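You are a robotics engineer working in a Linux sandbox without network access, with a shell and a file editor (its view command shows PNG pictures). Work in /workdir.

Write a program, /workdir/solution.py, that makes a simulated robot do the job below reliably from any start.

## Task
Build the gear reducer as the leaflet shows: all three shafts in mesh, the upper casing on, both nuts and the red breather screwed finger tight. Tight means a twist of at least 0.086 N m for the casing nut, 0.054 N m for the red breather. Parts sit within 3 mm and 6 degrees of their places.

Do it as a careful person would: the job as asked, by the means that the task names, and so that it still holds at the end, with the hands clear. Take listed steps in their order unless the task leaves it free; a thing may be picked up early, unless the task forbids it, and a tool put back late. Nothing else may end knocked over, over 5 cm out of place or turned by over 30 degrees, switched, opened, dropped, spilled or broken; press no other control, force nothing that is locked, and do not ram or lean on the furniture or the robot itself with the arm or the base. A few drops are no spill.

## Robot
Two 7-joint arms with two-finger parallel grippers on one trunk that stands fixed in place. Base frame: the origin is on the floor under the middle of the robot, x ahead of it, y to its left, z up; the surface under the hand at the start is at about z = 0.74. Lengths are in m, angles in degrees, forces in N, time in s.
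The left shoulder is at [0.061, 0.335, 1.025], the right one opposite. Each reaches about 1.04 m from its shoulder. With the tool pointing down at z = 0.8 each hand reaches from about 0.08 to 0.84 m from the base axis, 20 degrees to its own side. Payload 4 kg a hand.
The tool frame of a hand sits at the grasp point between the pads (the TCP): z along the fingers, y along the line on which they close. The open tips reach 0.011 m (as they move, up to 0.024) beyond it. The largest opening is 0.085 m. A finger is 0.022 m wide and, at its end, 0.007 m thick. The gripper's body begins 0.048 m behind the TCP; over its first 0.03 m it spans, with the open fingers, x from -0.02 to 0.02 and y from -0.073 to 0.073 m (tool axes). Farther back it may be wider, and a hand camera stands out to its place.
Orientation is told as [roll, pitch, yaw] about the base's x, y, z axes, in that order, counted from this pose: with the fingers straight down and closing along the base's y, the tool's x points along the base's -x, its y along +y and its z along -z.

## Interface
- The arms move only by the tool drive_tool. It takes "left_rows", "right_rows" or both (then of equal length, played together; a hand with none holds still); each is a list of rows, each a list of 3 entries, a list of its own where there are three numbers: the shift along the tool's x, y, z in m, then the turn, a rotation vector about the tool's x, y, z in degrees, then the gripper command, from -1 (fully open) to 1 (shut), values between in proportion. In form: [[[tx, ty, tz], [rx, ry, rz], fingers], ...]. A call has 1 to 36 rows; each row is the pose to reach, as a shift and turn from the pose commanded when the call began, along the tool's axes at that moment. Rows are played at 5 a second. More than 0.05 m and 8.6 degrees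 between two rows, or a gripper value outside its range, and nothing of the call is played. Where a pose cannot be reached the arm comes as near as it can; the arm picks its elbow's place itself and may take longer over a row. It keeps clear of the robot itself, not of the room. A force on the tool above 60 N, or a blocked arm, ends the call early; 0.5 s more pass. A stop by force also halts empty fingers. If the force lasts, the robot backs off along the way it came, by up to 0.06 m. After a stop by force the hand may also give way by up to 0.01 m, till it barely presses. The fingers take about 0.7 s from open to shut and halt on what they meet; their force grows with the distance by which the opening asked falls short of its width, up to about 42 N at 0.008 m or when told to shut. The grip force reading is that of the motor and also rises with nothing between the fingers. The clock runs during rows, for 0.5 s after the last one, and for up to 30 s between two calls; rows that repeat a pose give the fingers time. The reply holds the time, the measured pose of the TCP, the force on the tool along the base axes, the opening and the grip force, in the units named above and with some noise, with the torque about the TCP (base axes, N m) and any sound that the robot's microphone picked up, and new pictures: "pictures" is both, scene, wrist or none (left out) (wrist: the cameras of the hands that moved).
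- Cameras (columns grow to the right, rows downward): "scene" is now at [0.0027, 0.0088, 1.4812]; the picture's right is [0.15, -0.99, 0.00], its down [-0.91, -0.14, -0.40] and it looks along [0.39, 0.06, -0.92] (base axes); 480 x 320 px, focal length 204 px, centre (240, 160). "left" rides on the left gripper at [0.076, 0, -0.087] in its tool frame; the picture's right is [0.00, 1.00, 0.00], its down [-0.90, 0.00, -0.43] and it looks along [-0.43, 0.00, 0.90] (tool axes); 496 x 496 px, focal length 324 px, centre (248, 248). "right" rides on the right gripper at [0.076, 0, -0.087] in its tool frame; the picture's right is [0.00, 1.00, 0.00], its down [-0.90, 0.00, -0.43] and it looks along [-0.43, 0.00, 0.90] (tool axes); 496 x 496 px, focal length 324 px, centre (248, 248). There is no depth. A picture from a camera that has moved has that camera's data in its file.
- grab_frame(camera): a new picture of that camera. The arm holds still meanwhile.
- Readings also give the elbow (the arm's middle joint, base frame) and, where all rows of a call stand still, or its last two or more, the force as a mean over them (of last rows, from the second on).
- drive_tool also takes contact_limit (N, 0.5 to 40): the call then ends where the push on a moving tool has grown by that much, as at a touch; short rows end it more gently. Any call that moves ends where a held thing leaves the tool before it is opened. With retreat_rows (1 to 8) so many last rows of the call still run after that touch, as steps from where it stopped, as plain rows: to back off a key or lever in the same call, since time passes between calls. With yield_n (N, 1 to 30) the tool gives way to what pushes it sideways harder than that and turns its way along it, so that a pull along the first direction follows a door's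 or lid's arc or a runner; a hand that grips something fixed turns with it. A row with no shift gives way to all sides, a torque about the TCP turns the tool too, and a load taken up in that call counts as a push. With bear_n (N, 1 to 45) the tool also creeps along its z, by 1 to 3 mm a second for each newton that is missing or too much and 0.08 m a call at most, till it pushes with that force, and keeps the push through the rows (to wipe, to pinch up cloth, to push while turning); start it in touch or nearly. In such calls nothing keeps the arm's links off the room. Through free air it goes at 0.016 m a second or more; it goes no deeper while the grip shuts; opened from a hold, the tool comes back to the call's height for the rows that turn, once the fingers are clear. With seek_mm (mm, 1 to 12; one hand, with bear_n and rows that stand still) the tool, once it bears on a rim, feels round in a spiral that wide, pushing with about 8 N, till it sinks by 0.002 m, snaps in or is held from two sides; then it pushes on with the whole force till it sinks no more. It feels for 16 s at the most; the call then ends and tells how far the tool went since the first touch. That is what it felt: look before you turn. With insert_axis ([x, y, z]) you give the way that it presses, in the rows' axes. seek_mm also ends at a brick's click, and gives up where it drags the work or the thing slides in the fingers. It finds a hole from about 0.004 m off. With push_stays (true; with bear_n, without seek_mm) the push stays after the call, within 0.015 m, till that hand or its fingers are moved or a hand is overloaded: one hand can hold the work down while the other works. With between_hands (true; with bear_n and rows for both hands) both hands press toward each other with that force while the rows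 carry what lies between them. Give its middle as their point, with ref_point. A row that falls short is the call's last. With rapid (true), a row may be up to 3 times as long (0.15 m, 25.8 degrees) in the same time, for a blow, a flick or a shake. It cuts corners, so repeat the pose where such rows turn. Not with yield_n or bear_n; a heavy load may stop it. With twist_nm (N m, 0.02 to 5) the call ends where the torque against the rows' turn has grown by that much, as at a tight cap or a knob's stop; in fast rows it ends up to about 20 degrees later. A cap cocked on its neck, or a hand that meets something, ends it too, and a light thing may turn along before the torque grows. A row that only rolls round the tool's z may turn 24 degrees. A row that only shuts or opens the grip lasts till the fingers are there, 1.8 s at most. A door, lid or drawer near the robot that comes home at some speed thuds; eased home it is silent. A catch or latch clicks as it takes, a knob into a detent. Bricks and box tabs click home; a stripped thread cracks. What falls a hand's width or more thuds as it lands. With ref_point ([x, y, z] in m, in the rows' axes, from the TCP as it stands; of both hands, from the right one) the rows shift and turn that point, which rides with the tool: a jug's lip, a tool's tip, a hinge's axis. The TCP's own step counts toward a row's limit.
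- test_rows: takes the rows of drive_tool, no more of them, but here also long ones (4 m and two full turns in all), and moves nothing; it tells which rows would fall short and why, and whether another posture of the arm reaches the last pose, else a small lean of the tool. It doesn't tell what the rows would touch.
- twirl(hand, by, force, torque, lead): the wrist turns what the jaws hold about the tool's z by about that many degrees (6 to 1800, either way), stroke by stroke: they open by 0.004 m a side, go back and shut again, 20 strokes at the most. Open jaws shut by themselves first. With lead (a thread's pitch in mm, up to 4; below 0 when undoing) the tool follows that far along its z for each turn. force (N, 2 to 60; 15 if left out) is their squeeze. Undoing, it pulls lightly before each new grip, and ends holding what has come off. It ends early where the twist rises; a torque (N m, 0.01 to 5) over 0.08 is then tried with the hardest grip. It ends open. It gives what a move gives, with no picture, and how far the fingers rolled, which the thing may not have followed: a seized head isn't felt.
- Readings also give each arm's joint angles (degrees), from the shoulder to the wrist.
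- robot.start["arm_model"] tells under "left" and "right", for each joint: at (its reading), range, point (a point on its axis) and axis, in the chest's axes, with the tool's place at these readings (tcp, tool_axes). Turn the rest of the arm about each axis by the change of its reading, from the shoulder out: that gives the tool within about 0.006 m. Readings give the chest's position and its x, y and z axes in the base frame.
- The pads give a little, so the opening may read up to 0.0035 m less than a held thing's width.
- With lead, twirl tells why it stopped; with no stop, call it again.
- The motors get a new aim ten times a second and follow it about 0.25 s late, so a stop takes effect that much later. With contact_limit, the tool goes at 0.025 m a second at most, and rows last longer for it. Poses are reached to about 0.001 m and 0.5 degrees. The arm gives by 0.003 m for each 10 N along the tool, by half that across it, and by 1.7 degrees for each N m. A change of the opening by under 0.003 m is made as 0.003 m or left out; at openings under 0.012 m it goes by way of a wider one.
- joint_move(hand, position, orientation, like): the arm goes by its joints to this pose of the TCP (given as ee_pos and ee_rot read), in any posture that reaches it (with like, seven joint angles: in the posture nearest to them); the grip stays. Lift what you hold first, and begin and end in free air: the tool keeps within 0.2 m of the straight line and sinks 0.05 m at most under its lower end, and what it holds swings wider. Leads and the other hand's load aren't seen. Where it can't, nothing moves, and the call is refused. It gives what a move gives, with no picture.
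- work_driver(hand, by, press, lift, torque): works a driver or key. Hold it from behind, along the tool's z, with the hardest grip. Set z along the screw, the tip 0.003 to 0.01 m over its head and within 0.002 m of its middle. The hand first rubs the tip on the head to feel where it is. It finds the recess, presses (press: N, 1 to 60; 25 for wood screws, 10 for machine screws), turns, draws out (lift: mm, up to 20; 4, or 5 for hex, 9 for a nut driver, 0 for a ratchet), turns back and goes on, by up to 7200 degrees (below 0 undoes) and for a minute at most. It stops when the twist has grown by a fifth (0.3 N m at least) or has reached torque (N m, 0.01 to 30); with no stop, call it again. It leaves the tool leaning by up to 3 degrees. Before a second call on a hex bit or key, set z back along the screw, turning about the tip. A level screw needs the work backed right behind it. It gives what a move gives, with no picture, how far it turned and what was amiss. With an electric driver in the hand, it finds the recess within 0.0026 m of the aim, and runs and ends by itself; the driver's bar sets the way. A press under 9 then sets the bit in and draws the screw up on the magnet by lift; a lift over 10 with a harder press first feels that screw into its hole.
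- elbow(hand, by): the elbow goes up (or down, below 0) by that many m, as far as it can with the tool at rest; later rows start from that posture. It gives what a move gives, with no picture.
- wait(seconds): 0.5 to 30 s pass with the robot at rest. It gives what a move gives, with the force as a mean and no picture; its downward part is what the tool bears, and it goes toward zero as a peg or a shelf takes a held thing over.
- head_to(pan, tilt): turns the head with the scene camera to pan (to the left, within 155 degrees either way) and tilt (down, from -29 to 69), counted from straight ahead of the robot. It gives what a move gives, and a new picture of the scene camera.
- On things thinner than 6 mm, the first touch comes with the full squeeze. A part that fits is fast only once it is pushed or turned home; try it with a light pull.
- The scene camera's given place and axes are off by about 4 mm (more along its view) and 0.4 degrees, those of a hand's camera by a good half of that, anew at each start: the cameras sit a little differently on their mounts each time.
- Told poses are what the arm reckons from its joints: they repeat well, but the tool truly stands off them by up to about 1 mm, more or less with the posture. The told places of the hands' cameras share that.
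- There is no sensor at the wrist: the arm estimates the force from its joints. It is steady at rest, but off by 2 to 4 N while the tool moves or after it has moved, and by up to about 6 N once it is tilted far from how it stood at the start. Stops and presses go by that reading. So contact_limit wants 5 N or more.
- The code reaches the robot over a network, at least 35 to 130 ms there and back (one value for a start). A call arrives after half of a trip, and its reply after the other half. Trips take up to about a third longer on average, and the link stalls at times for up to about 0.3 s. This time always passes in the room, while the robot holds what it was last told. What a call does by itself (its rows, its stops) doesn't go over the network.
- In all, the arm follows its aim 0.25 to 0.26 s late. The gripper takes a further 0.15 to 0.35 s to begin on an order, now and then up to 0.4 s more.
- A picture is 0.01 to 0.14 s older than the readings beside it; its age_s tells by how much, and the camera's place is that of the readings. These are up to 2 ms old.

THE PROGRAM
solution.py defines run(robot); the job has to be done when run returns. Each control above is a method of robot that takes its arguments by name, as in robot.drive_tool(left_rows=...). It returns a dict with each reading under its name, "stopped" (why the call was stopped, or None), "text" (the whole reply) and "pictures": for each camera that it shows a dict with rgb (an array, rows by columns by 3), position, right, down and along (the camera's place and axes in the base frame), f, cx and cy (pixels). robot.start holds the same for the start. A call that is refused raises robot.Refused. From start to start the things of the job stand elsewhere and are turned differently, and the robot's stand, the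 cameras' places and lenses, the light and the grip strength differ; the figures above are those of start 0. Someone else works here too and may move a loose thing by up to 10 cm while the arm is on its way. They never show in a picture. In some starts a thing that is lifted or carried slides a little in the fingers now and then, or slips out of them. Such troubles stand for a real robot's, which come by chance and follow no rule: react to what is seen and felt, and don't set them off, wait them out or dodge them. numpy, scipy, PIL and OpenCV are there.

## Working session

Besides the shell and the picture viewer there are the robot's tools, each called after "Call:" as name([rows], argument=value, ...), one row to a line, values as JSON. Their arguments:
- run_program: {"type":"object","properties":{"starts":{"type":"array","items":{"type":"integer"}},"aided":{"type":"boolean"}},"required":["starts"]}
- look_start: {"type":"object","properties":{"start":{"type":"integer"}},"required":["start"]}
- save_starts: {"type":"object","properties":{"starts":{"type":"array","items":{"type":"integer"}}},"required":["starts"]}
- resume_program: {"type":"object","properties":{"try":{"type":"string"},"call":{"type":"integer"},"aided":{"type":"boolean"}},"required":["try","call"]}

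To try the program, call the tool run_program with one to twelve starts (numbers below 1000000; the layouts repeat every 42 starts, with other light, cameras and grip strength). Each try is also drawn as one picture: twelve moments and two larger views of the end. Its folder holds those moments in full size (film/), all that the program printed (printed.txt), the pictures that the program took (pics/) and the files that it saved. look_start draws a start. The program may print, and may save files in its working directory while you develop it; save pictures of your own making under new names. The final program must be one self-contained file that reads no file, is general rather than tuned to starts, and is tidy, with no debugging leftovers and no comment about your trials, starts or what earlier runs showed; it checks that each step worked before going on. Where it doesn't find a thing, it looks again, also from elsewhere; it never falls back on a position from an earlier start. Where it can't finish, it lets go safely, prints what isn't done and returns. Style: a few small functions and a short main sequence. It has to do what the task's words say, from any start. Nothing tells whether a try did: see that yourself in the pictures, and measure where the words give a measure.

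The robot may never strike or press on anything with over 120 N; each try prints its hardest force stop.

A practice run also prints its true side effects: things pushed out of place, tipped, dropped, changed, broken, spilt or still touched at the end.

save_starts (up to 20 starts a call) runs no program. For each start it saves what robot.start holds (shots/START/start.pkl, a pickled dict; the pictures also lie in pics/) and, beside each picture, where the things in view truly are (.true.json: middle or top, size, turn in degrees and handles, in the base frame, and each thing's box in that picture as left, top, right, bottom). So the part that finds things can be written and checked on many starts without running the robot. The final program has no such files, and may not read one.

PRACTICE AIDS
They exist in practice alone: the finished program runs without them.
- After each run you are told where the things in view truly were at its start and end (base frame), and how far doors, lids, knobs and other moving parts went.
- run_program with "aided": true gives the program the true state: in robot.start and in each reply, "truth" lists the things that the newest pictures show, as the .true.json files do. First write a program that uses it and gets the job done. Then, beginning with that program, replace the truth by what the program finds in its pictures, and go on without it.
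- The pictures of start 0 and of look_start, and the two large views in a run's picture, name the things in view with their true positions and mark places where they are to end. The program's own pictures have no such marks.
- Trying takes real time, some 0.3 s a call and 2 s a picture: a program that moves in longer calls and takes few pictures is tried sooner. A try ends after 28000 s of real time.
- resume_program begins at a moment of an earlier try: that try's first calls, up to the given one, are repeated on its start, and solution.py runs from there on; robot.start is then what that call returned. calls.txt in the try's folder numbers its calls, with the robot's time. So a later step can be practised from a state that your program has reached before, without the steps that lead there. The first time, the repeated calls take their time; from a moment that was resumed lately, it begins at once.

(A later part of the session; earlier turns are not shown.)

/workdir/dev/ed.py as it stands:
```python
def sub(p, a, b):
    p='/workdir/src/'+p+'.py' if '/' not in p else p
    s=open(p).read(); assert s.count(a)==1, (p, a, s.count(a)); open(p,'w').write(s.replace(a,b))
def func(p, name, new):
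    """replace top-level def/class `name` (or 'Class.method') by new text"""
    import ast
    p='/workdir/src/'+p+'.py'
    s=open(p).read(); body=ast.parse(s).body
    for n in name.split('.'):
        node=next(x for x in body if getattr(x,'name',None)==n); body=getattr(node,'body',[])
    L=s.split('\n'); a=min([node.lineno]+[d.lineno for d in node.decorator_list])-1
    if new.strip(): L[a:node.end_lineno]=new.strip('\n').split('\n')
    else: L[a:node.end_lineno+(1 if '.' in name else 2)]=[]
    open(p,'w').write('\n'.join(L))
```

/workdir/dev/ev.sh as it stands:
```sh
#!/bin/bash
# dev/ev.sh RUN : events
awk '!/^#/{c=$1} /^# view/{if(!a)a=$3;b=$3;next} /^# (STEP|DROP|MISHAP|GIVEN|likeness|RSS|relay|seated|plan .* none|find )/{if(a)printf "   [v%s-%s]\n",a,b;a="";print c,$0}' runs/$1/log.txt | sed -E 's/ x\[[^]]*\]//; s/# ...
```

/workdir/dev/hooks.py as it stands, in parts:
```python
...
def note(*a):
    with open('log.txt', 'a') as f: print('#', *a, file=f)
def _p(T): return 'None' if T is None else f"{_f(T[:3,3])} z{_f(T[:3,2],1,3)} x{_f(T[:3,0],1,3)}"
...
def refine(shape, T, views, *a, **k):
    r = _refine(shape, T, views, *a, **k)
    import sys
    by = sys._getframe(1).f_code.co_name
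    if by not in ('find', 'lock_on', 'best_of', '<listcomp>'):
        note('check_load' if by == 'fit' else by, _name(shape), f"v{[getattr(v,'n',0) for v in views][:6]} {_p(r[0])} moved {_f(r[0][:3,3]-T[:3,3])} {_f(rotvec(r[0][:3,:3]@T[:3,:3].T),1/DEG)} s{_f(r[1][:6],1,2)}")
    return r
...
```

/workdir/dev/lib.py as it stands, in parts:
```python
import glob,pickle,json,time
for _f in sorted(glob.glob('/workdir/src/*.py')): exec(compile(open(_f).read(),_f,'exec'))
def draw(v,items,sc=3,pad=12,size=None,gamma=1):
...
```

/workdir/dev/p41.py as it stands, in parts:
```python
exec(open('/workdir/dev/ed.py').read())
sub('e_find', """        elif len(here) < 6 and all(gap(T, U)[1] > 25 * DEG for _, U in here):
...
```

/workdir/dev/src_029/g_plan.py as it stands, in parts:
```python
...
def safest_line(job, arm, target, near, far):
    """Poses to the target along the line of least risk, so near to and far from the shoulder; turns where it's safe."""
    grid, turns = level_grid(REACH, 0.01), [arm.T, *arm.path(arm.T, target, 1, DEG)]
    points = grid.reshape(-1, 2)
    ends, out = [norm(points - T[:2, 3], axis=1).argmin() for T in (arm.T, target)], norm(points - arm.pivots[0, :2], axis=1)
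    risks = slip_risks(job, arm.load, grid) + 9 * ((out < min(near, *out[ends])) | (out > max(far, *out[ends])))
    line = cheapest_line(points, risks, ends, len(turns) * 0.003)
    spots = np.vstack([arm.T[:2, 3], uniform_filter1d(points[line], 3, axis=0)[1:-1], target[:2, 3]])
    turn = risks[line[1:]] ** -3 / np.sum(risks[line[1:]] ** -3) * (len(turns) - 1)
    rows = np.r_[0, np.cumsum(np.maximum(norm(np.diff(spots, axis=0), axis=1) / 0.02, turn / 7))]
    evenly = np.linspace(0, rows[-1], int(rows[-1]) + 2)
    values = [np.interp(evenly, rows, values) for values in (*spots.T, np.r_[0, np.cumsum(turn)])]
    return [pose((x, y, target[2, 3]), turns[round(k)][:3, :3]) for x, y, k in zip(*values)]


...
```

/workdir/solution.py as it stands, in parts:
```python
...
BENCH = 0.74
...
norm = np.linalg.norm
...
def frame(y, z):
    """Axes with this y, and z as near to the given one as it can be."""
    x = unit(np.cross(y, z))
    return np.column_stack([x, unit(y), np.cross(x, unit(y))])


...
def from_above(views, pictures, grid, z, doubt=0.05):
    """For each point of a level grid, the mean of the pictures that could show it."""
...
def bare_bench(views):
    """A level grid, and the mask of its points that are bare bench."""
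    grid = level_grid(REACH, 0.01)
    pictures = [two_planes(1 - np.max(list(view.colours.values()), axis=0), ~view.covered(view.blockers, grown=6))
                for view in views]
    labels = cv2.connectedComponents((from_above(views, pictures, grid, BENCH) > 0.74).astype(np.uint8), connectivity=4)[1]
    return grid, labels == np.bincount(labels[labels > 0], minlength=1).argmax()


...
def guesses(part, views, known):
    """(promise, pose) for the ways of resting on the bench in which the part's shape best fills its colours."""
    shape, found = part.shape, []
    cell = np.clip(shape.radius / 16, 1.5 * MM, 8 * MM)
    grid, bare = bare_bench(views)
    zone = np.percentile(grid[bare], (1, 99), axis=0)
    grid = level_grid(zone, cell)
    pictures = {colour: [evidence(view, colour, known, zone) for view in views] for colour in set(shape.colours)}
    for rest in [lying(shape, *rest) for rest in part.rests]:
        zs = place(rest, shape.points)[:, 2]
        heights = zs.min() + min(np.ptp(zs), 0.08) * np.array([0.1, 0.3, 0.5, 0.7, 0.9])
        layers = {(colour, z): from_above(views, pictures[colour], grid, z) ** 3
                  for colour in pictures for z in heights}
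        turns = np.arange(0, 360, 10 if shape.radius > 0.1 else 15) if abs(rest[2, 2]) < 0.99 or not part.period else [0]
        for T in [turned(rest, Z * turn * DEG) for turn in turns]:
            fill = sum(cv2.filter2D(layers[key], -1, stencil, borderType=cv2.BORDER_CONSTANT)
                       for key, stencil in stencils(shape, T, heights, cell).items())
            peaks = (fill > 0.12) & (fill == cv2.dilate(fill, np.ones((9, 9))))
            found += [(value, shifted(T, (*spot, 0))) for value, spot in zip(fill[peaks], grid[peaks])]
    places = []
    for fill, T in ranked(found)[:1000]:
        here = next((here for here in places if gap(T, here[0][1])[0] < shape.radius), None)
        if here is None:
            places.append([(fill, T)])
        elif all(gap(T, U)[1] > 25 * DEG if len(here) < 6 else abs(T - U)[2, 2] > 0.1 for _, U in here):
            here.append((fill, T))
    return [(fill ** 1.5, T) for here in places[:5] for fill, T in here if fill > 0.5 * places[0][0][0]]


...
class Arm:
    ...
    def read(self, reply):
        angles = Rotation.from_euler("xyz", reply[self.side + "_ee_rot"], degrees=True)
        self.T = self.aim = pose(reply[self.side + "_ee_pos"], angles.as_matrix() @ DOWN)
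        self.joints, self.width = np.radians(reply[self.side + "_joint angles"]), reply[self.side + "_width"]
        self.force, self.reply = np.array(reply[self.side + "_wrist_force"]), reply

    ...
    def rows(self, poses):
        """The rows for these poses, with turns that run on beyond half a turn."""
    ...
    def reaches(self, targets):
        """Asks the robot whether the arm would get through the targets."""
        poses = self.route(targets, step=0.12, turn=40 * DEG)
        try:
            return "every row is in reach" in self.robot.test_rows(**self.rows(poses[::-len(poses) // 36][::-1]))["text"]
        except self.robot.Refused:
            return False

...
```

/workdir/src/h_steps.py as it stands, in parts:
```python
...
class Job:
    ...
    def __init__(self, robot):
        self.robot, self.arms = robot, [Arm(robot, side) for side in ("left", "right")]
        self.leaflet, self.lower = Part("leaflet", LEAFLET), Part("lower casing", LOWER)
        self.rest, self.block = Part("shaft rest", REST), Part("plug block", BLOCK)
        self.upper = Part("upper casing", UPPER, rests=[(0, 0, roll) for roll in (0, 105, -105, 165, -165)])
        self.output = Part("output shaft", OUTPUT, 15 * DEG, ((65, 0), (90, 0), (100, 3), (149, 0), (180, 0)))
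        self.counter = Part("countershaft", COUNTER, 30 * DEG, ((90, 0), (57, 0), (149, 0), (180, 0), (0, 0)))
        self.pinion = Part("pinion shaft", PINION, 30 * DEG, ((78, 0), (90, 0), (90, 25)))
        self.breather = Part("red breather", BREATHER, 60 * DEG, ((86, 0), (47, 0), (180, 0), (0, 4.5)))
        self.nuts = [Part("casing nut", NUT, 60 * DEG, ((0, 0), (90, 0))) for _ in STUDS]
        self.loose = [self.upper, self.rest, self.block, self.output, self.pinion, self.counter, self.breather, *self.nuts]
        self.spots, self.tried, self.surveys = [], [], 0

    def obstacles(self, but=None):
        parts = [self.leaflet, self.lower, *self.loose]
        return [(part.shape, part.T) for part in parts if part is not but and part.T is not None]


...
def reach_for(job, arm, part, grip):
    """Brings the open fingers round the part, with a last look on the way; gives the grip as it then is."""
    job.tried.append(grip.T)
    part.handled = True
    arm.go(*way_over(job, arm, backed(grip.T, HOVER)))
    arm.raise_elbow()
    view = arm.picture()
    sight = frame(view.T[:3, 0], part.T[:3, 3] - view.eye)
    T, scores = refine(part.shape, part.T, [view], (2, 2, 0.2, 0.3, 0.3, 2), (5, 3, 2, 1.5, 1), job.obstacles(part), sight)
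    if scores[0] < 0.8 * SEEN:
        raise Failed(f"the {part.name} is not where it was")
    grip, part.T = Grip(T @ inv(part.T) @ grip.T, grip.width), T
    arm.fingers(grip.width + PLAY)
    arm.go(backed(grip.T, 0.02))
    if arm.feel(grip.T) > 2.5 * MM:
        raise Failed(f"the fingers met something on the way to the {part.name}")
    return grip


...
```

```bash
cd /workdir; python3 - <<'EOF'
exec(open('/workdir/dev/ed.py').read())
sub('e_find','''    labels = cv2.connectedComponents((from_above(views, pictures, grid, BENCH) > 0.74).astype(np.uint8), connectivity=4)[1]
''','''    bare = from_above(views, pictures, grid, BENCH) > 0.74
    labels = cv2.connectedComponents(bare.astype(np.uint8), connectivity=4)[1]
''')
sub('e_find','''        turns = np.arange(0, 360, 10 if shape.radius > 0.1 else 15) if abs(rest[2, 2]) < 0.99 or not part.period else [0]
''','''        on_end = part.period and abs(rest[2, 2]) >= 0.99
        turns = [0] if on_end else np.arange(0, 360, 10 if shape.radius > 0.1 else 15)
''')
sub('f_arm','''        try:
            return "every row is in reach" in self.robot.test_rows(**self.rows(poses[::-len(poses) // 36][::-1]))["text"]
''','''        rows = self.rows(poses[::-len(poses) // 36][::-1])
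        try:
            return "every row is in reach" in self.robot.test_rows(**rows)["text"]
''')
sub('g_plan','''    ends, out = [norm(points - T[:2, 3], axis=1).argmin() for T in (arm.T, target)], norm(points - arm.pivots[0, :2], axis=1)
''','''    ends = [norm(points - T[:2, 3], axis=1).argmin() for T in (arm.T, target)]
    out = norm(points - arm.pivots[0, :2], axis=1)
''')
sub('h_steps','''        self.loose = [self.upper, self.rest, self.block, self.output, self.pinion, self.counter, self.breather, *self.nuts]
''','''        self.loose = [self.upper, self.rest, self.block, self.output, self.pinion, self.counter, self.breather,
                      *self.nuts]
''')
sub('h_steps','''    sight = frame(view.T[:3, 0], part.T[:3, 3] - view.eye)
    T, scores = refine(part.shape, part.T, [view], (2, 2, 0.2, 0.3, 0.3, 2), (5, 3, 2, 1.5, 1), job.obstacles(part), sight)
''','''    sight, slack = frame(view.T[:3, 0], part.T[:3, 3] - view.eye), (2, 2, 0.2, 0.3, 0.3, 2)
    T, scores = refine(part.shape, part.T, [view], slack, (5, 3, 2, 1.5, 1), job.obstacles(part), sight)
''')
EOF
cat > dev/build.py <<'EOF'
import sys,glob,re
parts=sorted(glob.glob('/workdir/src/*.py'))+sys.argv[1:]
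text='\n\n'.join(open(f).read().strip('\n')+'\n' for f in parts)
if not sys.argv[1:]:
    text=re.sub(r'^ +note\(.*\)\n','',text,flags=re.M)
    assert 'note(' not in text and '_p(' not in text
open('/workdir/solution.py','w').write(text)
EOF
python3 dev/build.py; python3 -m pyflakes solution.py 2>&1 | head; python3 -m pycodestyle --max-line-length=120 solution.py 2>&1 | head; wc -l solution.py; python3 dev/build.py dev/hooks.py; python3 -c "import solution"; cp -r src dev/src_031
```

```text
python3.13: No module named pyflakes
python3.13: No module named pycodestyle
1711 solution.py
```

Call:
run_program(starts=[68,84,85,86,87,88], aided=true)

```text
start 68: the program ran to its end; ended at 1581 s after 651 calls; force stops 0; side effects: none; picture: runs/031_start68/film.png
truly, at the start (base frame, m): output shaft middle [0.621, 0.137, 0.762], turned 116.0 degrees; countershaft middle [0.476, 0.406, 0.772], turned -84.0 degrees; pinion shaft middle [0.508, 0.317, 0.782], turned -87.0 degrees; upper casing middle [0.658, -0.218, 0.764], turned 64.0 degrees; casing nut middle [0.422, 0.108, 0.745], turned -10.0 degrees; casing nut middle [0.629, 0.06, 0.745], turned 27.0 degrees; red breather middle [0.608, -0.369, 0.75], turned -24.0 degrees; shaft rest middle [0.526, 0.24, 0.758], turned -87.0 degrees; plug block middle [0.495, -0.38, 0.746], turned -90.0 degrees
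truly, at the end (base frame, m): upper casing middle [0.53, -0.058, 0.818], turned -90.0 degrees; red breather middle [0.53, -0.072, 0.848], turned -127.0 degrees; plug block middle [0.495, -0.38, 0.746], turned -90.0 degrees
the left arm: stopped in row 14 (left hand): the held thing left the tool
the casing nut is not where it was
the left arm: stopped in row 35 (left hand): the held thing left the tool
The gear reducer is built.

start 84: the program ran to its end; ended at 1435 s after 580 calls; force stops 0; side effects: none; picture: runs/031_start84/film.png
truly, at the start (base frame, m): output shaft middle [0.351, -0.072, 0.762], turned 177.0 degrees; countershaft middle [0.598, 0.087, 0.772], turned -88.0 degrees; pinion shaft middle [0.477, 0.337, 0.782], turned -74.0 degrees; upper casing middle [0.476, -0.258, 0.764], turned -11.0 degrees; casing nut middle [0.507, -0.432, 0.745], turned 153.0 degrees; casing nut middle [0.344, -0.405, 0.745], turned -161.0 degrees; red breather middle [0.562, -0.348, 0.75], turned -137.0 degrees; plug block middle [0.445, -0.38, 0.746], turned -90.0 degrees; leaflet middle [0.796, 0.038, 0.873], turned -101.0 degrees; shaft rest middle [0.512, 0.265, 0.758], turned -74.0 degrees
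truly, at the end (base frame, m): upper casing middle [0.48, -0.058, 0.818], turned -90.0 degrees; plug block middle [0.445, -0.38, 0.746], turned -90.0 degrees
the right arm: stopped in row 7 (right hand): the held thing left the tool
the right arm: stopped in row 5 (right hand): the held thing left the tool
The gear reducer is built.

start 85: the program ran to its end; ended at 1213 s after 424 calls; force stops 0; side effects: none; picture: runs/031_start85/film.png
truly, at the start (base frame, m): output shaft middle [0.737, 0.12, 0.762], turned -88.0 degrees; countershaft middle [0.746, -0.076, 0.772], turned 89.0 degrees; pinion shaft middle [0.554, 0.232, 0.782], turned -93.0 degrees; upper casing middle [0.681, -0.349, 0.764], turned -109.0 degrees; casing nut middle [0.698, -0.16, 0.745], turned 109.0 degrees; casing nut middle [0.49, -0.089, 0.745], turned -19.0 degrees; red breather middle [0.445, -0.233, 0.75], turned 71.0 degrees; shaft rest middle [0.563, 0.153, 0.758], turned -93.0 degrees; plug block middle [0.545, -0.43, 0.746], turned -90.0 degrees
truly, at the end (base frame, m): output shaft middle [0.595, -0.145, 0.794], turned -90.0 degrees; countershaft middle [0.58, -0.1, 0.794], turned -90.0 degrees; pinion shaft middle [0.567, -0.055, 0.794], turned -90.0 degrees; upper casing middle [0.58, -0.108, 0.818], turned -90.0 degrees; casing nut middle [0.58, -0.008, 0.821], turned 123.0 degrees; casing nut middle [0.58, -0.208, 0.821], turned 114.0 degrees; plug block middle [0.545, -0.43, 0.746], turned -90.0 degrees
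The gear reducer is built.

start 86: the program ran to its end; ended at 1165 s after 401 calls; force stops 0; side effects: none; picture: runs/031_start86/film.png
truly, at the start (base frame, m): output shaft middle [0.277, 0.034, 0.762], turned 15.0 degrees; countershaft middle [0.634, 0.23, 0.772], turned 151.0 degrees; pinion shaft middle [0.324, 0.311, 0.782], turned -71.0 degrees; upper casing middle [0.515, -0.398, 0.764], turned -106.0 degrees; casing nut middle [0.565, -0.213, 0.745], turned 37.0 degrees; casing nut middle [0.431, -0.23, 0.745], turned -63.0 degrees; red breather middle [0.251, -0.083, 0.75], turned -177.0 degrees; shaft rest middle [0.362, 0.242, 0.758], turned -71.0 degrees; leaflet middle [0.748, -0.165, 0.873], turned -78.0 degrees; plug block middle [0.395, -0.38, 0.746], turned -90.0 degrees
truly, at the end (base frame, m): output shaft middle [0.445, -0.095, 0.794], turned -90.0 degrees; pinion shaft middle [0.416, -0.005, 0.794], turned -90.0 degrees; upper casing middle [0.431, -0.058, 0.818], turned -90.0 degrees; casing nut middle [0.43, 0.042, 0.821], turned 92.0 degrees; red breather middle [0.431, -0.072, 0.848], turned -117.0 degrees; plug block middle [0.395, -0.38, 0.746], turned -90.0 degrees; shaft rest middle [0.362, 0.241, 0.758], turned -71.0 degrees
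The gear reducer is built.

start 87: the program ran to its end; ended at 1280 s after 443 calls; force stops 0; side effects: none; picture: runs/031_start87/film.png
truly, at the start (base frame, m): output shaft middle [0.595, 0.126, 0.762], turned -80.0 degrees; countershaft middle [0.291, 0.148, 0.772], turned 77.0 degrees; pinion shaft middle [0.408, 0.299, 0.782], turned -82.0 degrees; upper casing middle [0.282, -0.085, 0.764], turned -96.0 degrees; casing nut middle [0.485, -0.375, 0.745], turned 68.0 degrees; red breather middle [0.537, -0.07, 0.75], turned -92.0 degrees; plug block middle [0.395, -0.38, 0.746], turned -90.0 degrees; shaft rest middle [0.433, 0.224, 0.758], turned -82.0 degrees; leaflet middle [0.818, -0.039, 0.873], turned -92.0 degrees
truly, at the end (base frame, m): output shaft middle [0.445, -0.095, 0.794], turned -90.0 degrees; pinion shaft middle [0.416, -0.005, 0.794], turned -90.0 degrees; upper casing middle [0.431, -0.058, 0.818], turned -90.0 degrees; red breather middle [0.431, -0.072, 0.848], turned -115.0 degrees; plug block middle [0.395, -0.38, 0.746], turned -90.0 degrees
The gear reducer is built.

start 88: the program ran to its end; ended at 1794 s after 734 calls; force stops 0; side effects: none; picture: runs/031_start88/film.png
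truly, at the start (base frame, m): output shaft middle [0.279, -0.153, 0.762], turned 49.0 degrees; countershaft middle [0.601, 0.091, 0.772], turned 58.0 degrees; pinion shaft middle [0.399, 0.294, 0.782], turned -104.0 degrees; upper casing middle [0.549, -0.153, 0.764], turned 70.0 degrees; casing nut middle [0.334, -0.004, 0.745], turned 131.0 degrees; casing nut middle [0.404, -0.237, 0.745], turned 83.0 degrees; red breather middle [0.481, -0.378, 0.75], turned 78.0 degrees; shaft rest middle [0.393, 0.215, 0.758], turned -104.0 degrees; plug block middle [0.395, -0.38, 0.746], turned -90.0 degrees; leaflet middle [0.802, -0.168, 0.873], turned -82.0 degrees
truly, at the end (base frame, m): output shaft middle [0.445, -0.095, 0.794], turned 90.0 degrees; pinion shaft middle [0.416, -0.005, 0.794], turned -90.0 degrees; upper casing middle [0.429, -0.058, 0.818], turned -90.0 degrees; casing nut middle [0.43, 0.042, 0.821], turned -87.0 degrees; casing nut middle [0.43, -0.158, 0.821], turned -151.0 degrees; red breather middle [0.429, -0.072, 0.848], turned 179.0 degrees; plug block middle [0.395, -0.38, 0.746], turned -90.0 degrees
the right arm: stopped in row 11 (right hand): the held thing left the tool
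the output shaft has shifted in the fingers
the countershaft is not where it was
the left arm: stopped in row 18 (left hand): the held thing left the tool
The gear reducer is built.
```

```bash
cd /workdir; cat > dev/tw.sh <<'EOF'
#!/bin/bash
for d in "$@"; do echo -n "$d: "; grep ' twirl ' $d/log.txt | python3 -c "
import sys,re
last=None
for l in sys.stdin:
    t=re.search(r'torque=([0-9.]+)',l)[1][:5]; r=l.split()[-1]
    print((f'[{t}] ' if t!=last else '')+r.replace('.0','')+('T' if 'torque asked' in l else 'X' if 'STOP' in l else ''),end=' '); last=t
print()"; done
EOF
chmod +x dev/tw.sh; dev/tw.sh runs/031_*; for s in 68 84 88; do echo == $s; dev/ev.sh 031_start$s | grep -v seated; done
```

```text
runs/031_start68: [0.148] 540 540 540 180T 2T [0.143] 540 540 540 175T 2T [0.147] 540 540 195T 0T 
runs/031_start84: [0.22] 540 540 540 204T 2T 540 540 540 169T 1T [0.18] 540 540 195T 0T 
runs/031_start85: [0.22] 540 540 540 169T 2T 540 540 540 165T 2T [0.18] 540 540 210T 2T 
runs/031_start86: [0.22] 540 540 540 199T 2T 540 540 540 194T 2T [0.18] 540 540 190T 2T 
runs/031_start87: [0.22] 540 540 540 189T 1T 540 540 540 179T 2T [0.18] 540 540 189T 0T 
runs/031_start88: [0.205] 540 540 540 190T 2T [0.208] 540 540 540 179T 1T [0.18] 540 540 205T 1T 
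== 68
96 STEP 2 output shaft
   [v31-37]
126 STEP 3 countershaft
   [v38-44]
158 STEP 4 pinion shaft
   [v45-51]
190 STEP 5 upper casing
   [v52-58]
222 STEP 6 casing nut
   [v59-65]
271 STEP 7 casing nut
   [v66-69]
289 MISHAP the left arm: stopped in row 14 (left hand): the held thing left the tool
289 STEP 8 casing nut
   [v70-87]
349 likeness casing nut [0.56, 0.0]
349 find casing nut [429.9, 289.6, 745.8] z[-0.006, 0.003, 1.0] [11.9s]
   [v88-90]
359 MISHAP the casing nut is not where it was
359 STEP 9 casing nut
   [v91-108]
421 likeness casing nut [0.62, 0.0]
421 find casing nut [465.2, 362.7, 746.4] z[0.024, -0.039, 0.999] [11.6s]
   [v109-112]
441 MISHAP the left arm: stopped in row 35 (left hand): the held thing left the tool
441 STEP 10 casing nut
   [v113-130]
501 likeness casing nut [0.58, 0.58]
501 find casing nut [601.5, -106.8, 745.6] z[-0.045, -0.016, -0.999] [12.4s]
   [v131-132]
507 plan casing nut none
   [v133-134]
522 relay casing nut [23.0s]
   [v135-141]
571 STEP 11 red breather
   [v142-155]
651 RSS 426
== 84
96 STEP 2 output shaft
   [v31-39]
143 STEP 3 countershaft
   [v40-46]
172 STEP 4 pinion shaft
   [v47-53]
203 STEP 5 upper casing
   [v54-60]
233 STEP 6 casing nut
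   [v61-67]
285 STEP 7 casing nut
   [v68-71]
304 MISHAP the right arm: stopped in row 7 (right hand): the held thing left the tool
304 STEP 8 casing nut
   [v72-89]
365 likeness casing nut [0.61, 0.0]
365 find casing nut [565.9, -433.3, 746.1] z[-0.081, -0.066, 0.995] [12.0s]
   [v90-93]
383 MISHAP the right arm: stopped in row 5 (right hand): the held thing left the tool
383 STEP 9 casing nut
   [v94-111]
448 likeness casing nut [0.51, 0.0]
448 find casing nut [578.7, -425.6, 745.4] z[0.009, 0.023, 1.0] [11.1s]
   [v112-118]
499 STEP 10 red breather
   [v119-132]
580 RSS 421
== 88
96 STEP 2 output shaft
   [v31-34]
115 MISHAP the right arm: stopped in row 11 (right hand): the held thing left the tool
115 STEP 3 output shaft
   [v35-52]
175 likeness output shaft [0.28, 0.0]
175 find output shaft [572.2, -67.7, 775.8] z[0.912, -0.071, 0.403] [14.2s]
   [v53-60]
210 MISHAP the output shaft has shifted in the fingers
210 STEP 4 output shaft
   [v61-78]
277 likeness output shaft [0.38, 0.0]
277 find output shaft [577.2, -67.9, 777.5] z[0.823, -0.042, 0.566] [13.1s]
   [v79-87]
318 STEP 5 countershaft
   [v88-89]
325 MISHAP the countershaft is not where it was
325 STEP 6 countershaft
   [v90-107]
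383 likeness countershaft [0.42]
383 find countershaft [565.8, 122.2, 766.5] z[-0.816, 0.13, 0.563] [7.9s]
   [v108-114]
415 STEP 7 pinion shaft
   [v115-118]
433 MISHAP the left arm: stopped in row 18 (left hand): the held thing left the tool
433 STEP 8 pinion shaft
   [v119-136]
493 likeness pinion shaft [0.48, 0.47]
493 find pinion shaft [557.6, 146.4, 757.9] z[0.988, 0.022, 0.151] [16.9s]
   [v137-143]
522 STEP 9 upper casing
   [v144-150]
554 STEP 10 casing nut
   [v151-157]
604 STEP 11 casing nut
   [v158-164]
654 STEP 12 red breather
   [v165-178]
734 RSS 419
```

Call:
run_program(starts=[89,90,91,92,93,94], aided=true)

```text
start 89: the program ran to its end; ended at 1862 s after 776 calls; force stops 0; side effects: none; picture: runs/032_start89/film.png
truly, at the start (base frame, m): output shaft middle [0.368, 0.117, 0.762], turned 112.0 degrees; countershaft middle [0.391, -0.035, 0.772], turned -165.0 degrees; pinion shaft middle [0.663, 0.188, 0.782], turned -100.0 degrees; upper casing middle [0.673, -0.274, 0.764], turned 70.0 degrees; casing nut middle [0.338, -0.318, 0.745], turned -66.0 degrees; casing nut middle [0.378, -0.512, 0.745], turned 19.0 degrees; red breather middle [0.559, -0.307, 0.75], turned -135.0 degrees; shaft rest middle [0.663, 0.109, 0.758], turned -100.0 degrees; plug block middle [0.495, -0.43, 0.746], turned -90.0 degrees
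truly, at the end (base frame, m): upper casing middle [0.53, -0.108, 0.818], turned -90.0 degrees; plug block middle [0.495, -0.43, 0.746], turned -90.0 degrees
the left arm: stopped in row 9 (left hand): the held thing left the tool
the left arm: stopped in row 12 (left hand): the held thing left the tool
the right arm: stopped in row 16 (right hand): the held thing left the tool
the right arm: stopped in row 10 (right hand): the held thing left the tool
The gear reducer is built.

start 90: the program ran to its end; ended at 1671 s after 687 calls; force stops 0; side effects: none; picture: runs/032_start90/film.png
truly, at the start (base frame, m): output shaft middle [0.667, 0.137, 0.762], turned 30.0 degrees; countershaft middle [0.425, 0.14, 0.772], turned 154.0 degrees; pinion shaft middle [0.608, 0.462, 0.782], turned -56.0 degrees; upper casing middle [0.747, -0.238, 0.764], turned -131.0 degrees; casing nut middle [0.431, -0.248, 0.745], turned 65.0 degrees; casing nut middle [0.705, -0.084, 0.745], turned -139.0 degrees; red breather middle [0.638, -0.082, 0.75], turned -160.0 degrees; plug block middle [0.545, -0.23, 0.746], turned -90.0 degrees
truly, at the end (base frame, m): upper casing middle [0.58, 0.092, 0.818], turned -90.0 degrees; red breather middle [0.58, 0.078, 0.848], turned -6.0 degrees; shaft rest middle [0.663, 0.406, 0.758], turned -56.0 degrees
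the left arm: stopped in row 8 (left hand): the held thing left the tool
the left arm: stopped in row 8 (left hand): the held thing left the tool
the right arm: stopped in row 14 (right hand): the held thing left the tool
The gear reducer is built.

start 91: the program ran to its end; ended at 1637 s after 714 calls; force stops 0; side effects: none; picture: runs/032_start91/film.png
truly, at the start (base frame, m): output shaft middle [0.616, 0.028, 0.762], turned 102.0 degrees; countershaft middle [0.62, 0.153, 0.772], turned -61.0 degrees; pinion shaft middle [0.38, 0.437, 0.782], turned -90.0 degrees; upper casing middle [0.601, -0.238, 0.764], turned -111.0 degrees; casing nut middle [0.329, 0.067, 0.745], turned 159.0 degrees; casing nut middle [0.346, -0.076, 0.745], turned 161.0 degrees; red breather middle [0.361, -0.189, 0.75], turned -94.0 degrees; shaft rest middle [0.393, 0.359, 0.758], turned -90.0 degrees; plug block middle [0.445, -0.28, 0.746], turned -90.0 degrees; leaflet middle [0.834, 0.171, 0.873], turned -84.0 degrees
truly, at the end (base frame, m): upper casing middle [0.48, 0.042, 0.818], turned -90.0 degrees; red breather middle [0.48, 0.028, 0.848], turned -58.0 degrees; shaft rest middle [0.393, 0.359, 0.758], turned -90.0 degrees; plug block middle [0.447, -0.282, 0.746], turned -90.0 degrees
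the left arm: stopped in row 3 (left hand): the held thing left the tool
the left arm: stopped in row 22 (left hand): the held thing left the tool
the right arm: stopped in row 5 (right hand): the held thing left the tool
the right arm: stopped in row 4 (right hand): the held thing left the tool
The gear reducer is built.

start 92: the program ran to its end; ended at 1856 s after 759 calls; force stops 0; side effects: none; picture: runs/032_start92/film.png
truly, at the start (base frame, m): output shaft middle [0.592, 0.15, 0.762], turned 102.0 degrees; countershaft middle [0.388, 0.115, 0.772], turned 16.0 degrees; pinion shaft middle [0.575, 0.392, 0.782], turned -95.0 degrees; upper casing middle [0.576, -0.303, 0.764], turned 87.0 degrees; casing nut middle [0.392, 0.039, 0.745], turned 160.0 degrees; casing nut middle [0.36, -0.317, 0.745], turned -119.0 degrees; red breather middle [0.777, -0.204, 0.75], turned 131.0 degrees; plug block middle [0.495, -0.33, 0.746], turned -90.0 degrees; shaft rest middle [0.582, 0.313, 0.758], turned -95.0 degrees
truly, at the end (base frame, m): upper casing middle [0.53, -0.008, 0.818], turned -90.0 degrees; red breather middle [0.53, -0.022, 0.848], turned -66.0 degrees; plug block middle [0.495, -0.33, 0.746], turned -90.0 degrees; shaft rest middle [0.582, 0.313, 0.758], turned -95.0 degrees
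the left arm: stopped in row 21 (left hand): the held thing left the tool
the left arm: stopped in row 5 (left hand): the held thing left the tool
the left arm: stopped in row 18 (left hand): the held thing left the tool
the right arm: stopped in row 1 (right hand): the held thing left the tool
The gear reducer is built.

start 93: the program ran to its end; ended at 1265 s after 465 calls; force stops 0; side effects: none; picture: runs/032_start93/film.png
truly, at the start (base frame, m): output shaft middle [0.504, -0.035, 0.762], turned -171.0 degrees; countershaft middle [0.494, 0.132, 0.772], turned -96.0 degrees; pinion shaft middle [0.636, 0.256, 0.782], turned -110.0 degrees; upper casing middle [0.729, -0.436, 0.764], turned 67.0 degrees; casing nut middle [0.708, -0.235, 0.745], turned 26.0 degrees; casing nut middle [0.552, -0.293, 0.745], turned -43.0 degrees; red breather middle [0.581, -0.35, 0.75], turned -69.0 degrees; plug block middle [0.545, -0.43, 0.746], turned -90.0 degrees; shaft rest middle [0.622, 0.178, 0.758], turned -110.0 degrees
truly, at the end (base frame, m): output shaft middle [0.595, -0.145, 0.794], turned -90.0 degrees; countershaft middle [0.58, -0.1, 0.794], turned 90.0 degrees; pinion shaft middle [0.566, -0.055, 0.794], turned -90.0 degrees; upper casing middle [0.58, -0.108, 0.818], turned -90.0 degrees; plug block middle [0.545, -0.43, 0.746], turned -90.0 degrees
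the countershaft is not where it was
The gear reducer is built.

start 94: the program ran to its end; ended at 1370 s after 537 calls; force stops 0; side effects: none; picture: runs/032_start94/film.png
truly, at the start (base frame, m): output shaft middle [0.574, 0.149, 0.762], turned 46.0 degrees; countershaft middle [0.586, 0.253, 0.772], turned 162.0 degrees; pinion shaft middle [0.442, 0.42, 0.782], turned -103.0 degrees; upper casing middle [0.438, -0.161, 0.764], turned -179.0 degrees; casing nut middle [0.575, 0.081, 0.745], turned 66.0 degrees; casing nut middle [0.39, -0.268, 0.745], turned -32.0 degrees; shaft rest middle [0.438, 0.34, 0.758], turned -103.0 degrees; plug block middle [0.445, -0.28, 0.746], turned -90.0 degrees; leaflet middle [0.761, 0.048, 0.873], turned -91.0 degrees
truly, at the end (base frame, m): output shaft middle [0.496, 0.005, 0.794], turned -90.0 degrees; pinion shaft middle [0.466, 0.095, 0.794], turned -90.0 degrees; upper casing middle [0.48, 0.042, 0.818], turned -90.0 degrees; casing nut middle [0.48, 0.142, 0.821], turned -126.0 degrees; shaft rest middle [0.438, 0.341, 0.758], turned -103.0 degrees; plug block middle [0.445, -0.28, 0.746], turned -90.0 degrees
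the countershaft is not where it was
the left arm: stopped in row 21 (left hand): the held thing left the tool
The gear reducer is built.
```

Call:
run_program(starts=[95,96,97,98,99,100], aided=true)

```text
start 95: the program ran to its end; ended at 1274 s after 447 calls; force stops 0; side effects: none; picture: runs/033_start95/film.png
truly, at the start (base frame, m): output shaft middle [0.401, -0.083, 0.762], turned 153.0 degrees; countershaft middle [0.672, 0.334, 0.772], turned 101.0 degrees; pinion shaft middle [0.528, 0.393, 0.782], turned -80.0 degrees; upper casing middle [0.715, -0.273, 0.764], turned -80.0 degrees; casing nut middle [0.699, -0.009, 0.745], turned 45.0 degrees; red breather middle [0.495, -0.204, 0.75], turned 150.0 degrees; shaft rest middle [0.555, 0.319, 0.758], turned -80.0 degrees; plug block middle [0.495, -0.33, 0.746], turned -90.0 degrees; leaflet middle [0.91, -0.059, 0.873], turned -86.0 degrees
truly, at the end (base frame, m): output shaft middle [0.546, -0.045, 0.794], turned -90.0 degrees; pinion shaft middle [0.516, 0.045, 0.794], turned -90.0 degrees; upper casing middle [0.53, -0.008, 0.818], turned -90.0 degrees; casing nut middle [0.53, -0.108, 0.821], turned -137.0 degrees; red breather middle [0.53, -0.022, 0.848], turned -10.0 degrees; plug block middle [0.495, -0.33, 0.746], turned -90.0 degrees; shaft rest middle [0.555, 0.319, 0.758], turned -80.0 degrees
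The gear reducer is built.

start 96: the program crashed; ended at 2100 s after 1016 calls; force stops 0; side effects: none; picture: runs/033_start96/film.png
truly, at the start (base frame, m): output shaft middle [0.745, -0.1, 0.762], turned -130.0 degrees; countershaft middle [0.513, 0.006, 0.772], turned 83.0 degrees; pinion shaft middle [0.581, 0.275, 0.782], turned -127.0 degrees; upper casing middle [0.717, -0.418, 0.764], turned -40.0 degrees; casing nut middle [0.515, -0.434, 0.745], turned 160.0 degrees; casing nut middle [0.69, -0.214, 0.745], turned -123.0 degrees; red breather middle [0.476, -0.131, 0.75], turned 71.0 degrees; shaft rest middle [0.545, 0.204, 0.758], turned -127.0 degrees; plug block middle [0.545, -0.38, 0.746], turned -90.0 degrees
truly, at the end (base frame, m): output shaft middle [0.595, -0.095, 0.794], turned -90.0 degrees; countershaft middle [0.58, -0.05, 0.794], turned -90.0 degrees; pinion shaft middle [0.566, -0.005, 0.794], turned -90.0 degrees; upper casing middle [0.58, -0.058, 0.818], turned -90.0 degrees; red breather middle [0.686, -0.1, 0.75], turned -75.0 degrees; leaflet middle [0.937, -0.037, 0.873], turned -86.0 degrees; plug block middle [0.545, -0.381, 0.746], turned -90.0 degrees; shaft rest middle [0.545, 0.204, 0.758], turned -127.0 degrees
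the right arm: stopped in row 36 (right hand): the held thing left the tool
the left arm: stopped in row 16 (left hand): the held thing left the tool
the left arm: stopped in row 14 (left hand): the held thing left the tool
the right arm: stopped in row 22 (right hand): the held thing left the tool
the right arm: stopped in row 8 (right hand): the held thing left the tool
the fingers missed the red breather
the right arm: stopped in row 31 (right hand): the held thing left the tool
Traceback (most recent call last):
  File "solution.py", line 1824, in run
    try: _run(_Proxy(robot))
         ~~~~^^^^^^^^^^^^^^^
  File "solution.py", line 1716, in run
    worked = attempt(job, steps[todo[0]], todo[0], again=not worked)
  File "solution.py", line 1817, in attempt
    t = time.process_time(); r = _attempt(job, step, part, again or LOG.pop('again', False))
                                 ~~~~~~~~^^^^^^^^^^^^^^^^^^^^^^^^^^^^^^^^^^^^^^^^^^^^^^^^^^^
  File "solution.py", line 1701, in attempt
    step(job, part)
    ~~~~^^^^^^^^^^^
  File "solution.py", line 1659, in screw_breather
    stand_breather(job)
    ~~~~~~~~~~~~~~^^^^^
  File "solution.py", line 1650, in stand_breather
    arm, target = fetch(job, part, cap_grips, goals, any_breather_grips)
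                  ~~~~~^^^^^^^^^^^^^^^^^^^^^^^^^^^^^^^^^^^^^^^^^^^^^^^^^
  File "solution.py", line 1419, in fetch
    inspect(job, part, doubtful=part.handled)
    ~~~~~~~^^^^^^^^^^^^^^^^^^^^^^^^^^^^^^^^^^
  File "solution.py", line 1293, in inspect
    reconsider(job, part, views)
    ~~~~~~~~~~^^^^^^^^^^^^^^^^^^
  File "solution.py", line 1280, in reconsider
    others = [(1, T) for _, T in guesses(part, views, known) if gap(T, part.T)[0] < 0.1]
                                 ~~~~~~~^^^^^^^^^^^^^^^^^^^^
  File "solution.py", line 583, in guesses
    layers = {(colour, z): from_above(views, pictures[colour], grid, z) ** 3
                           ~~~~~~~~~~^^^^^^^^^^^^^^^^^^^^^^^^^^^^^^^^^^
  File "solution.py", line 542, in from_above
    cells = (view.on_plane(pixels, z)[:, :2] - grid[0, 0]) / (grid[1, 1] - grid[0, 0])
                                               ~~~~^^^^^^
IndexError: index 0 is out of bounds for axis 1 with size 0

start 97: the program ran to its end; ended at 1188 s after 400 calls; force stops 0; side effects: none; picture: runs/033_start97/film.png
truly, at the start (base frame, m): output shaft middle [0.383, 0.222, 0.762], turned 61.0 degrees; countershaft middle [0.613, 0.181, 0.772], turned 4.0 degrees; pinion shaft middle [0.578, 0.415, 0.782], turned -85.0 degrees; upper casing middle [0.67, -0.243, 0.764], turned -56.0 degrees; casing nut middle [0.682, 0.049, 0.745], turned 53.0 degrees; casing nut middle [0.345, -0.253, 0.745], turned 122.0 degrees; red breather middle [0.413, -0.088, 0.75], turned 16.0 degrees; shaft rest middle [0.598, 0.338, 0.758], turned -85.0 degrees; plug block middle [0.495, -0.28, 0.746], turned -90.0 degrees
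truly, at the end (base frame, m): output shaft middle [0.546, 0.005, 0.794], turned -90.0 degrees; pinion shaft middle [0.516, 0.095, 0.794], turned -90.0 degrees; upper casing middle [0.53, 0.042, 0.818], turned -90.0 degrees; casing nut middle [0.53, 0.142, 0.821], turned -54.0 degrees; shaft rest middle [0.598, 0.338, 0.758], turned -85.0 degrees; plug block middle [0.495, -0.28, 0.746], turned -90.0 degrees
The gear reducer is built.

start 98: the program ran to its end; ended at 1337 s after 506 calls; force stops 0; side effects: none; picture: runs/033_start98/film.png
truly, at the start (base frame, m): output shaft middle [0.281, 0.233, 0.762], turned -108.0 degrees; countershaft middle [0.572, 0.012, 0.772], turned -1.0 degrees; pinion shaft middle [0.493, 0.396, 0.782], turned -108.0 degrees; upper casing middle [0.55, -0.194, 0.764], turned 15.0 degrees; casing nut middle [0.287, 0.079, 0.745], turned -34.0 degrees; casing nut middle [0.248, -0.115, 0.745], turned 24.0 degrees; red breather middle [0.245, -0.261, 0.75], turned -66.0 degrees; shaft rest middle [0.482, 0.318, 0.758], turned -108.0 degrees; plug block middle [0.395, -0.28, 0.746], turned -90.0 degrees
truly, at the end (base frame, m): upper casing middle [0.43, 0.042, 0.818], turned -90.0 degrees; red breather middle [0.43, 0.028, 0.848], turned -66.0 degrees; shaft rest middle [0.482, 0.318, 0.758], turned -108.0 degrees; plug block middle [0.395, -0.28, 0.746], turned -90.0 degrees
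the casing nut is not where it was
The gear reducer is built.

start 99: the program ran to its end; ended at 1949 s after 905 calls; force stops 0; side effects: none; picture: runs/033_start99/film.png
truly, at the start (base frame, m): output shaft middle [0.394, 0.076, 0.762], turned 128.0 degrees; countershaft middle [0.667, 0.471, 0.772], turned 108.0 degrees; pinion shaft middle [0.679, 0.379, 0.782], turned -119.0 degrees; upper casing middle [0.656, -0.283, 0.764], turned -66.0 degrees; casing nut middle [0.437, -0.136, 0.745], turned 28.0 degrees; casing nut middle [0.678, -0.095, 0.745], turned 179.0 degrees; red breather middle [0.429, -0.245, 0.75], turned -24.0 degrees; plug block middle [0.495, -0.28, 0.746], turned -90.0 degrees; shaft rest middle [0.653, 0.304, 0.758], turned -119.0 degrees
truly, at the end (base frame, m): output shaft middle [0.545, 0.005, 0.794], turned -90.0 degrees; pinion shaft middle [0.516, 0.095, 0.794], turned -90.0 degrees; upper casing middle [0.531, 0.042, 0.818], turned -90.0 degrees; casing nut middle [0.53, 0.142, 0.821], turned -159.0 degrees; casing nut middle [0.53, -0.058, 0.821], turned -109.0 degrees; red breather middle [0.531, 0.028, 0.848], turned 113.0 degrees; plug block middle [0.496, -0.28, 0.746], turned -90.0 degrees
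the right arm: it fell short
the right arm: it fell short
the right arm: stopped in row 19 (right hand): the held thing left the tool
the right arm: stopped in row 23 (right hand): the held thing left the tool
the red breather is not down on its seat
The gear reducer is built.

start 100: the program ran to its end; ended at 1165 s after 403 calls; force stops 0; side effects: none; picture: runs/033_start100/film.png
truly, at the start (base frame, m): output shaft middle [0.643, -0.039, 0.762], turned -133.0 degrees; countershaft middle [0.597, 0.113, 0.772], turned 55.0 degrees; pinion shaft middle [0.437, 0.309, 0.782], turned -77.0 degrees; upper casing middle [0.626, -0.31, 0.764], turned 64.0 degrees; casing nut middle [0.506, -0.371, 0.745], turned 9.0 degrees; casing nut middle [0.379, -0.132, 0.745], turned 8.0 degrees; red breather middle [0.492, -0.243, 0.75], turned -13.0 degrees; plug block middle [0.445, -0.38, 0.746], turned -90.0 degrees; shaft rest middle [0.468, 0.236, 0.758], turned -77.0 degrees
truly, at the end (base frame, m): output shaft middle [0.496, -0.095, 0.794], turned -90.0 degrees; pinion shaft middle [0.466, -0.005, 0.794], turned -90.0 degrees; upper casing middle [0.481, -0.058, 0.818], turned -90.0 degrees; casing nut middle [0.48, 0.042, 0.821], turned 44.0 degrees; red breather middle [0.481, -0.072, 0.848], turned -121.0 degrees; plug block middle [0.445, -0.38, 0.746], turned -90.0 degrees
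The gear reducer is built.
```

```bash
cd /workdir; dev/ev.sh 033_start96 | grep -v seated; tail -12 runs/033_start96/log.txt | cut -c1-220; echo; dev/ev.sh 033_start99
```

```text
95 STEP 2 output shaft
   [v31-37]
126 STEP 3 countershaft
   [v38-39]
133 plan countershaft none
   [v40-41]
149 relay countershaft [6.0s]
   [v42-45]
167 MISHAP the right arm: stopped in row 36 (right hand): the held thing left the tool
167 STEP 4 countershaft
   [v46-63]
227 likeness countershaft [0.46, 0.0]
227 find countershaft [724.0, -126.6, 765.9] z[0.825, 0.086, 0.559] [26.6s]
   [v64-70]
259 STEP 5 pinion shaft
   [v71-74]
276 MISHAP the left arm: stopped in row 16 (left hand): the held thing left the tool
276 STEP 6 pinion shaft
   [v75-92]
336 likeness pinion shaft [0.39, 0.39]
336 find pinion shaft [703.9, 135.9, 757.3] z[0.891, -0.425, 0.159] [13.2s]
   [v93-96]
354 MISHAP the left arm: stopped in row 14 (left hand): the held thing left the tool
354 STEP 7 pinion shaft
   [v97-114]
414 likeness pinion shaft [0.43, 0.43]
414 find pinion shaft [682.7, 20.3, 757.0] z[0.999, -0.006, 0.032] [14.3s]
   [v115-121]
445 STEP 8 upper casing
   [v122-129]
479 STEP 9 casing nut
   [v130-136]
528 STEP 10 casing nut
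   [v137-140]
548 MISHAP the right arm: stopped in row 22 (right hand): the held thing left the tool
548 STEP 11 casing nut
   [v141-158]
608 likeness casing nut [0.58, 0.0]
608 find casing nut [677.2, 25.2, 746.2] z[0.125, -0.076, 0.989] [10.1s]
   [v159-165]
657 STEP 12 red breather
   [v166-169]
670 plan red breather none
   [v170-171]
685 relay red breather [5.2s]
   [v172-180]
727 MISHAP the right arm: stopped in row 8 (right hand): the held thing left the tool
727 STEP 13 red breather
   [v181-198]
790 likeness red breather [0.44, 0.0]
790 find red breather [618.0, -375.6, 750.4] z[0.879, 0.473, 0.06] [14.0s]
   [v199-202]
802 plan red breather none
   [v203-203]
811 relay FAILED the fingers missed the red breather
811 MISHAP the fingers missed the red breather
811 STEP 14 red breather
   [v204-225]
885 plan red breather none
   [v226-227]
900 relay red breather [7.1s]
   [v228-236]
943 MISHAP the right arm: stopped in row 31 (right hand): the held thing left the tool
943 STEP 15 red breather
   [v237-254]
1004 likeness red breather [0.49, 0.0]
1004 find red breather [692.4, -99.7, 749.6] z[-0.982, -0.17, 0.077] [18.3s]
1007 2090.0 r D 1 pictures=wrist p[545.5 -427.6 835.4] r[0.2 34.9 -89.9] F[0.4 1.3 1.0] M[-0.32 -0.03 -0.06] w85.3 g0.0 q[-37.0 51.0 -14.0 81.0 -22.0 67.0 129.0]   
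# view 255
1009 2092.3 r D 7 p[545.0 -379.9 847.1] r[0.0 5.2 -89.8] F[-0.3 -0.4 0.3] M[0.01 0.11 -0.07] w85.3 g0.1 q[-10.0 37.0 -2.0 94.0 -6.0 50.0 103.0]   
1010 2093.1 r D 1 pictures=wrist p[545.0 -379.9 847.0] r[0.0 5.3 -89.8] F[-0.3 -0.6 0.2] M[0.04 0.12 -0.07] w85.3 g0.0 q[-10.0 37.0 -2.0 94.0 -6.0 50.0 103.0]   
# view 256
# settle plug block v[255, 256] [545.3, -381.2, 751.5] z[-0.0, -0.0, 1.0] x[0.001, -1.0, -0.0] moved [0.1, 0.4, -0.0] s[0.82, 0.83]
1012 2096.2 r D 11 p[692.1 -148.7 851.4] r[-0.1 34.8 -90.2] F[1.1 1.0 0.7] M[-0.33 0.29 0.05] w85.3 g0.1 q[-6.0 58.0 -16.0 60.0 -24.0 63.0 99.0]   
1013 2097.1 r D 1 pictures=wrist p[692.1 -148.7 851.6] r[-0.1 34.8 -90.2] F[1.1 0.9 0.9] M[-0.34 0.29 0.05] w85.3 g0.0 q[-6.0 58.0 -16.0 60.0 -24.0 63.0 99.0]   
# view 257
1015 2099.3 r D 7 p[691.8 -97.4 842.9] r[-0.2 4.9 -89.9] F[0.7 -0.5 -0.1] M[0.12 0.29 0.07] w85.3 g0.1 q[18.0 60.0 1.0 46.0 -6.0 73.0 74.0]   
1016 2100.1 r D 1 pictures=wrist p[691.8 -97.3 843.1] r[-0.1 4.9 -89.9] F[0.8 -0.6 -0.2] M[0.13 0.31 0.07] w85.3 g0.2 q[18.0 60.0 1.0 46.0 -6.0 73.0 74.0]   
# view 258

96 STEP 2 output shaft
   [v31-37]
125 seated [-0.2, -0.3, 0.6] z[0.003, 0.03, 1.0]
125 STEP 3 countershaft
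   [v38-44]
155 seated [-0.0, -0.1, 0.3] z[0.003, 0.028, 1.0]
155 seated [-0.1, -0.2, 0.3] z[0.008, 0.001, 1.0]
155 STEP 4 pinion shaft
   [v45-51]
183 seated [0.4, -0.0, 0.3] z[0.001, 0.027, 1.0]
183 seated [-0.6, -1.1, 0.2] z[-0.003, 0.001, 1.0]
183 seated [-0.1, 0.4, 0.0] z[-0.003, -0.018, 1.0]
183 STEP 5 upper casing
   [v52-58]
212 seated [0.1, 0.3, -0.1] z[0.002, 0.008, 1.0]
212 STEP 6 casing nut
   [v59-65]
262 seated [0.4, -0.5, -0.4] z[-0.0, 0.0, 1.0]
262 STEP 7 casing nut
   [v66-72]
312 seated [0.3, -0.9, 0.7] z[0.0, 0.0, 1.0]
312 STEP 8 red breather
   [v73-78]
344 MISHAP the right arm: it fell short
344 STEP 9 red breather
   [v79-102]
446 MISHAP the right arm: it fell short
446 STEP 10 red breather
   [v103-126]
546 MISHAP the right arm: stopped in row 19 (right hand): the held thing left the tool
546 STEP 11 red breather
   [v127-144]
607 likeness red breather [0.47, 0.0]
607 find red breather [394.9, -230.5, 749.5] z[0.583, 0.811, 0.047] [16.0s]
   [v145-150]
630 MISHAP the right arm: stopped in row 23 (right hand): the held thing left the tool
630 STEP 12 red breather
   [v151-168]
690 likeness red breather [0.51, 0.0]
690 find red breather [594.8, -192.9, 749.7] z[-0.665, -0.743, 0.068] [15.6s]
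   [v169-181]
809 seated [-0.5, 0.7, 3.7] z[-0.0, 0.0, 1.0]
809 MISHAP the red breather is not down on its seat
809 STEP 13 red breather
   [v182-204]
902 seated [-0.5, -0.0, 1.7] z[-0.0, 0.0, 1.0]
905 RSS 435
```

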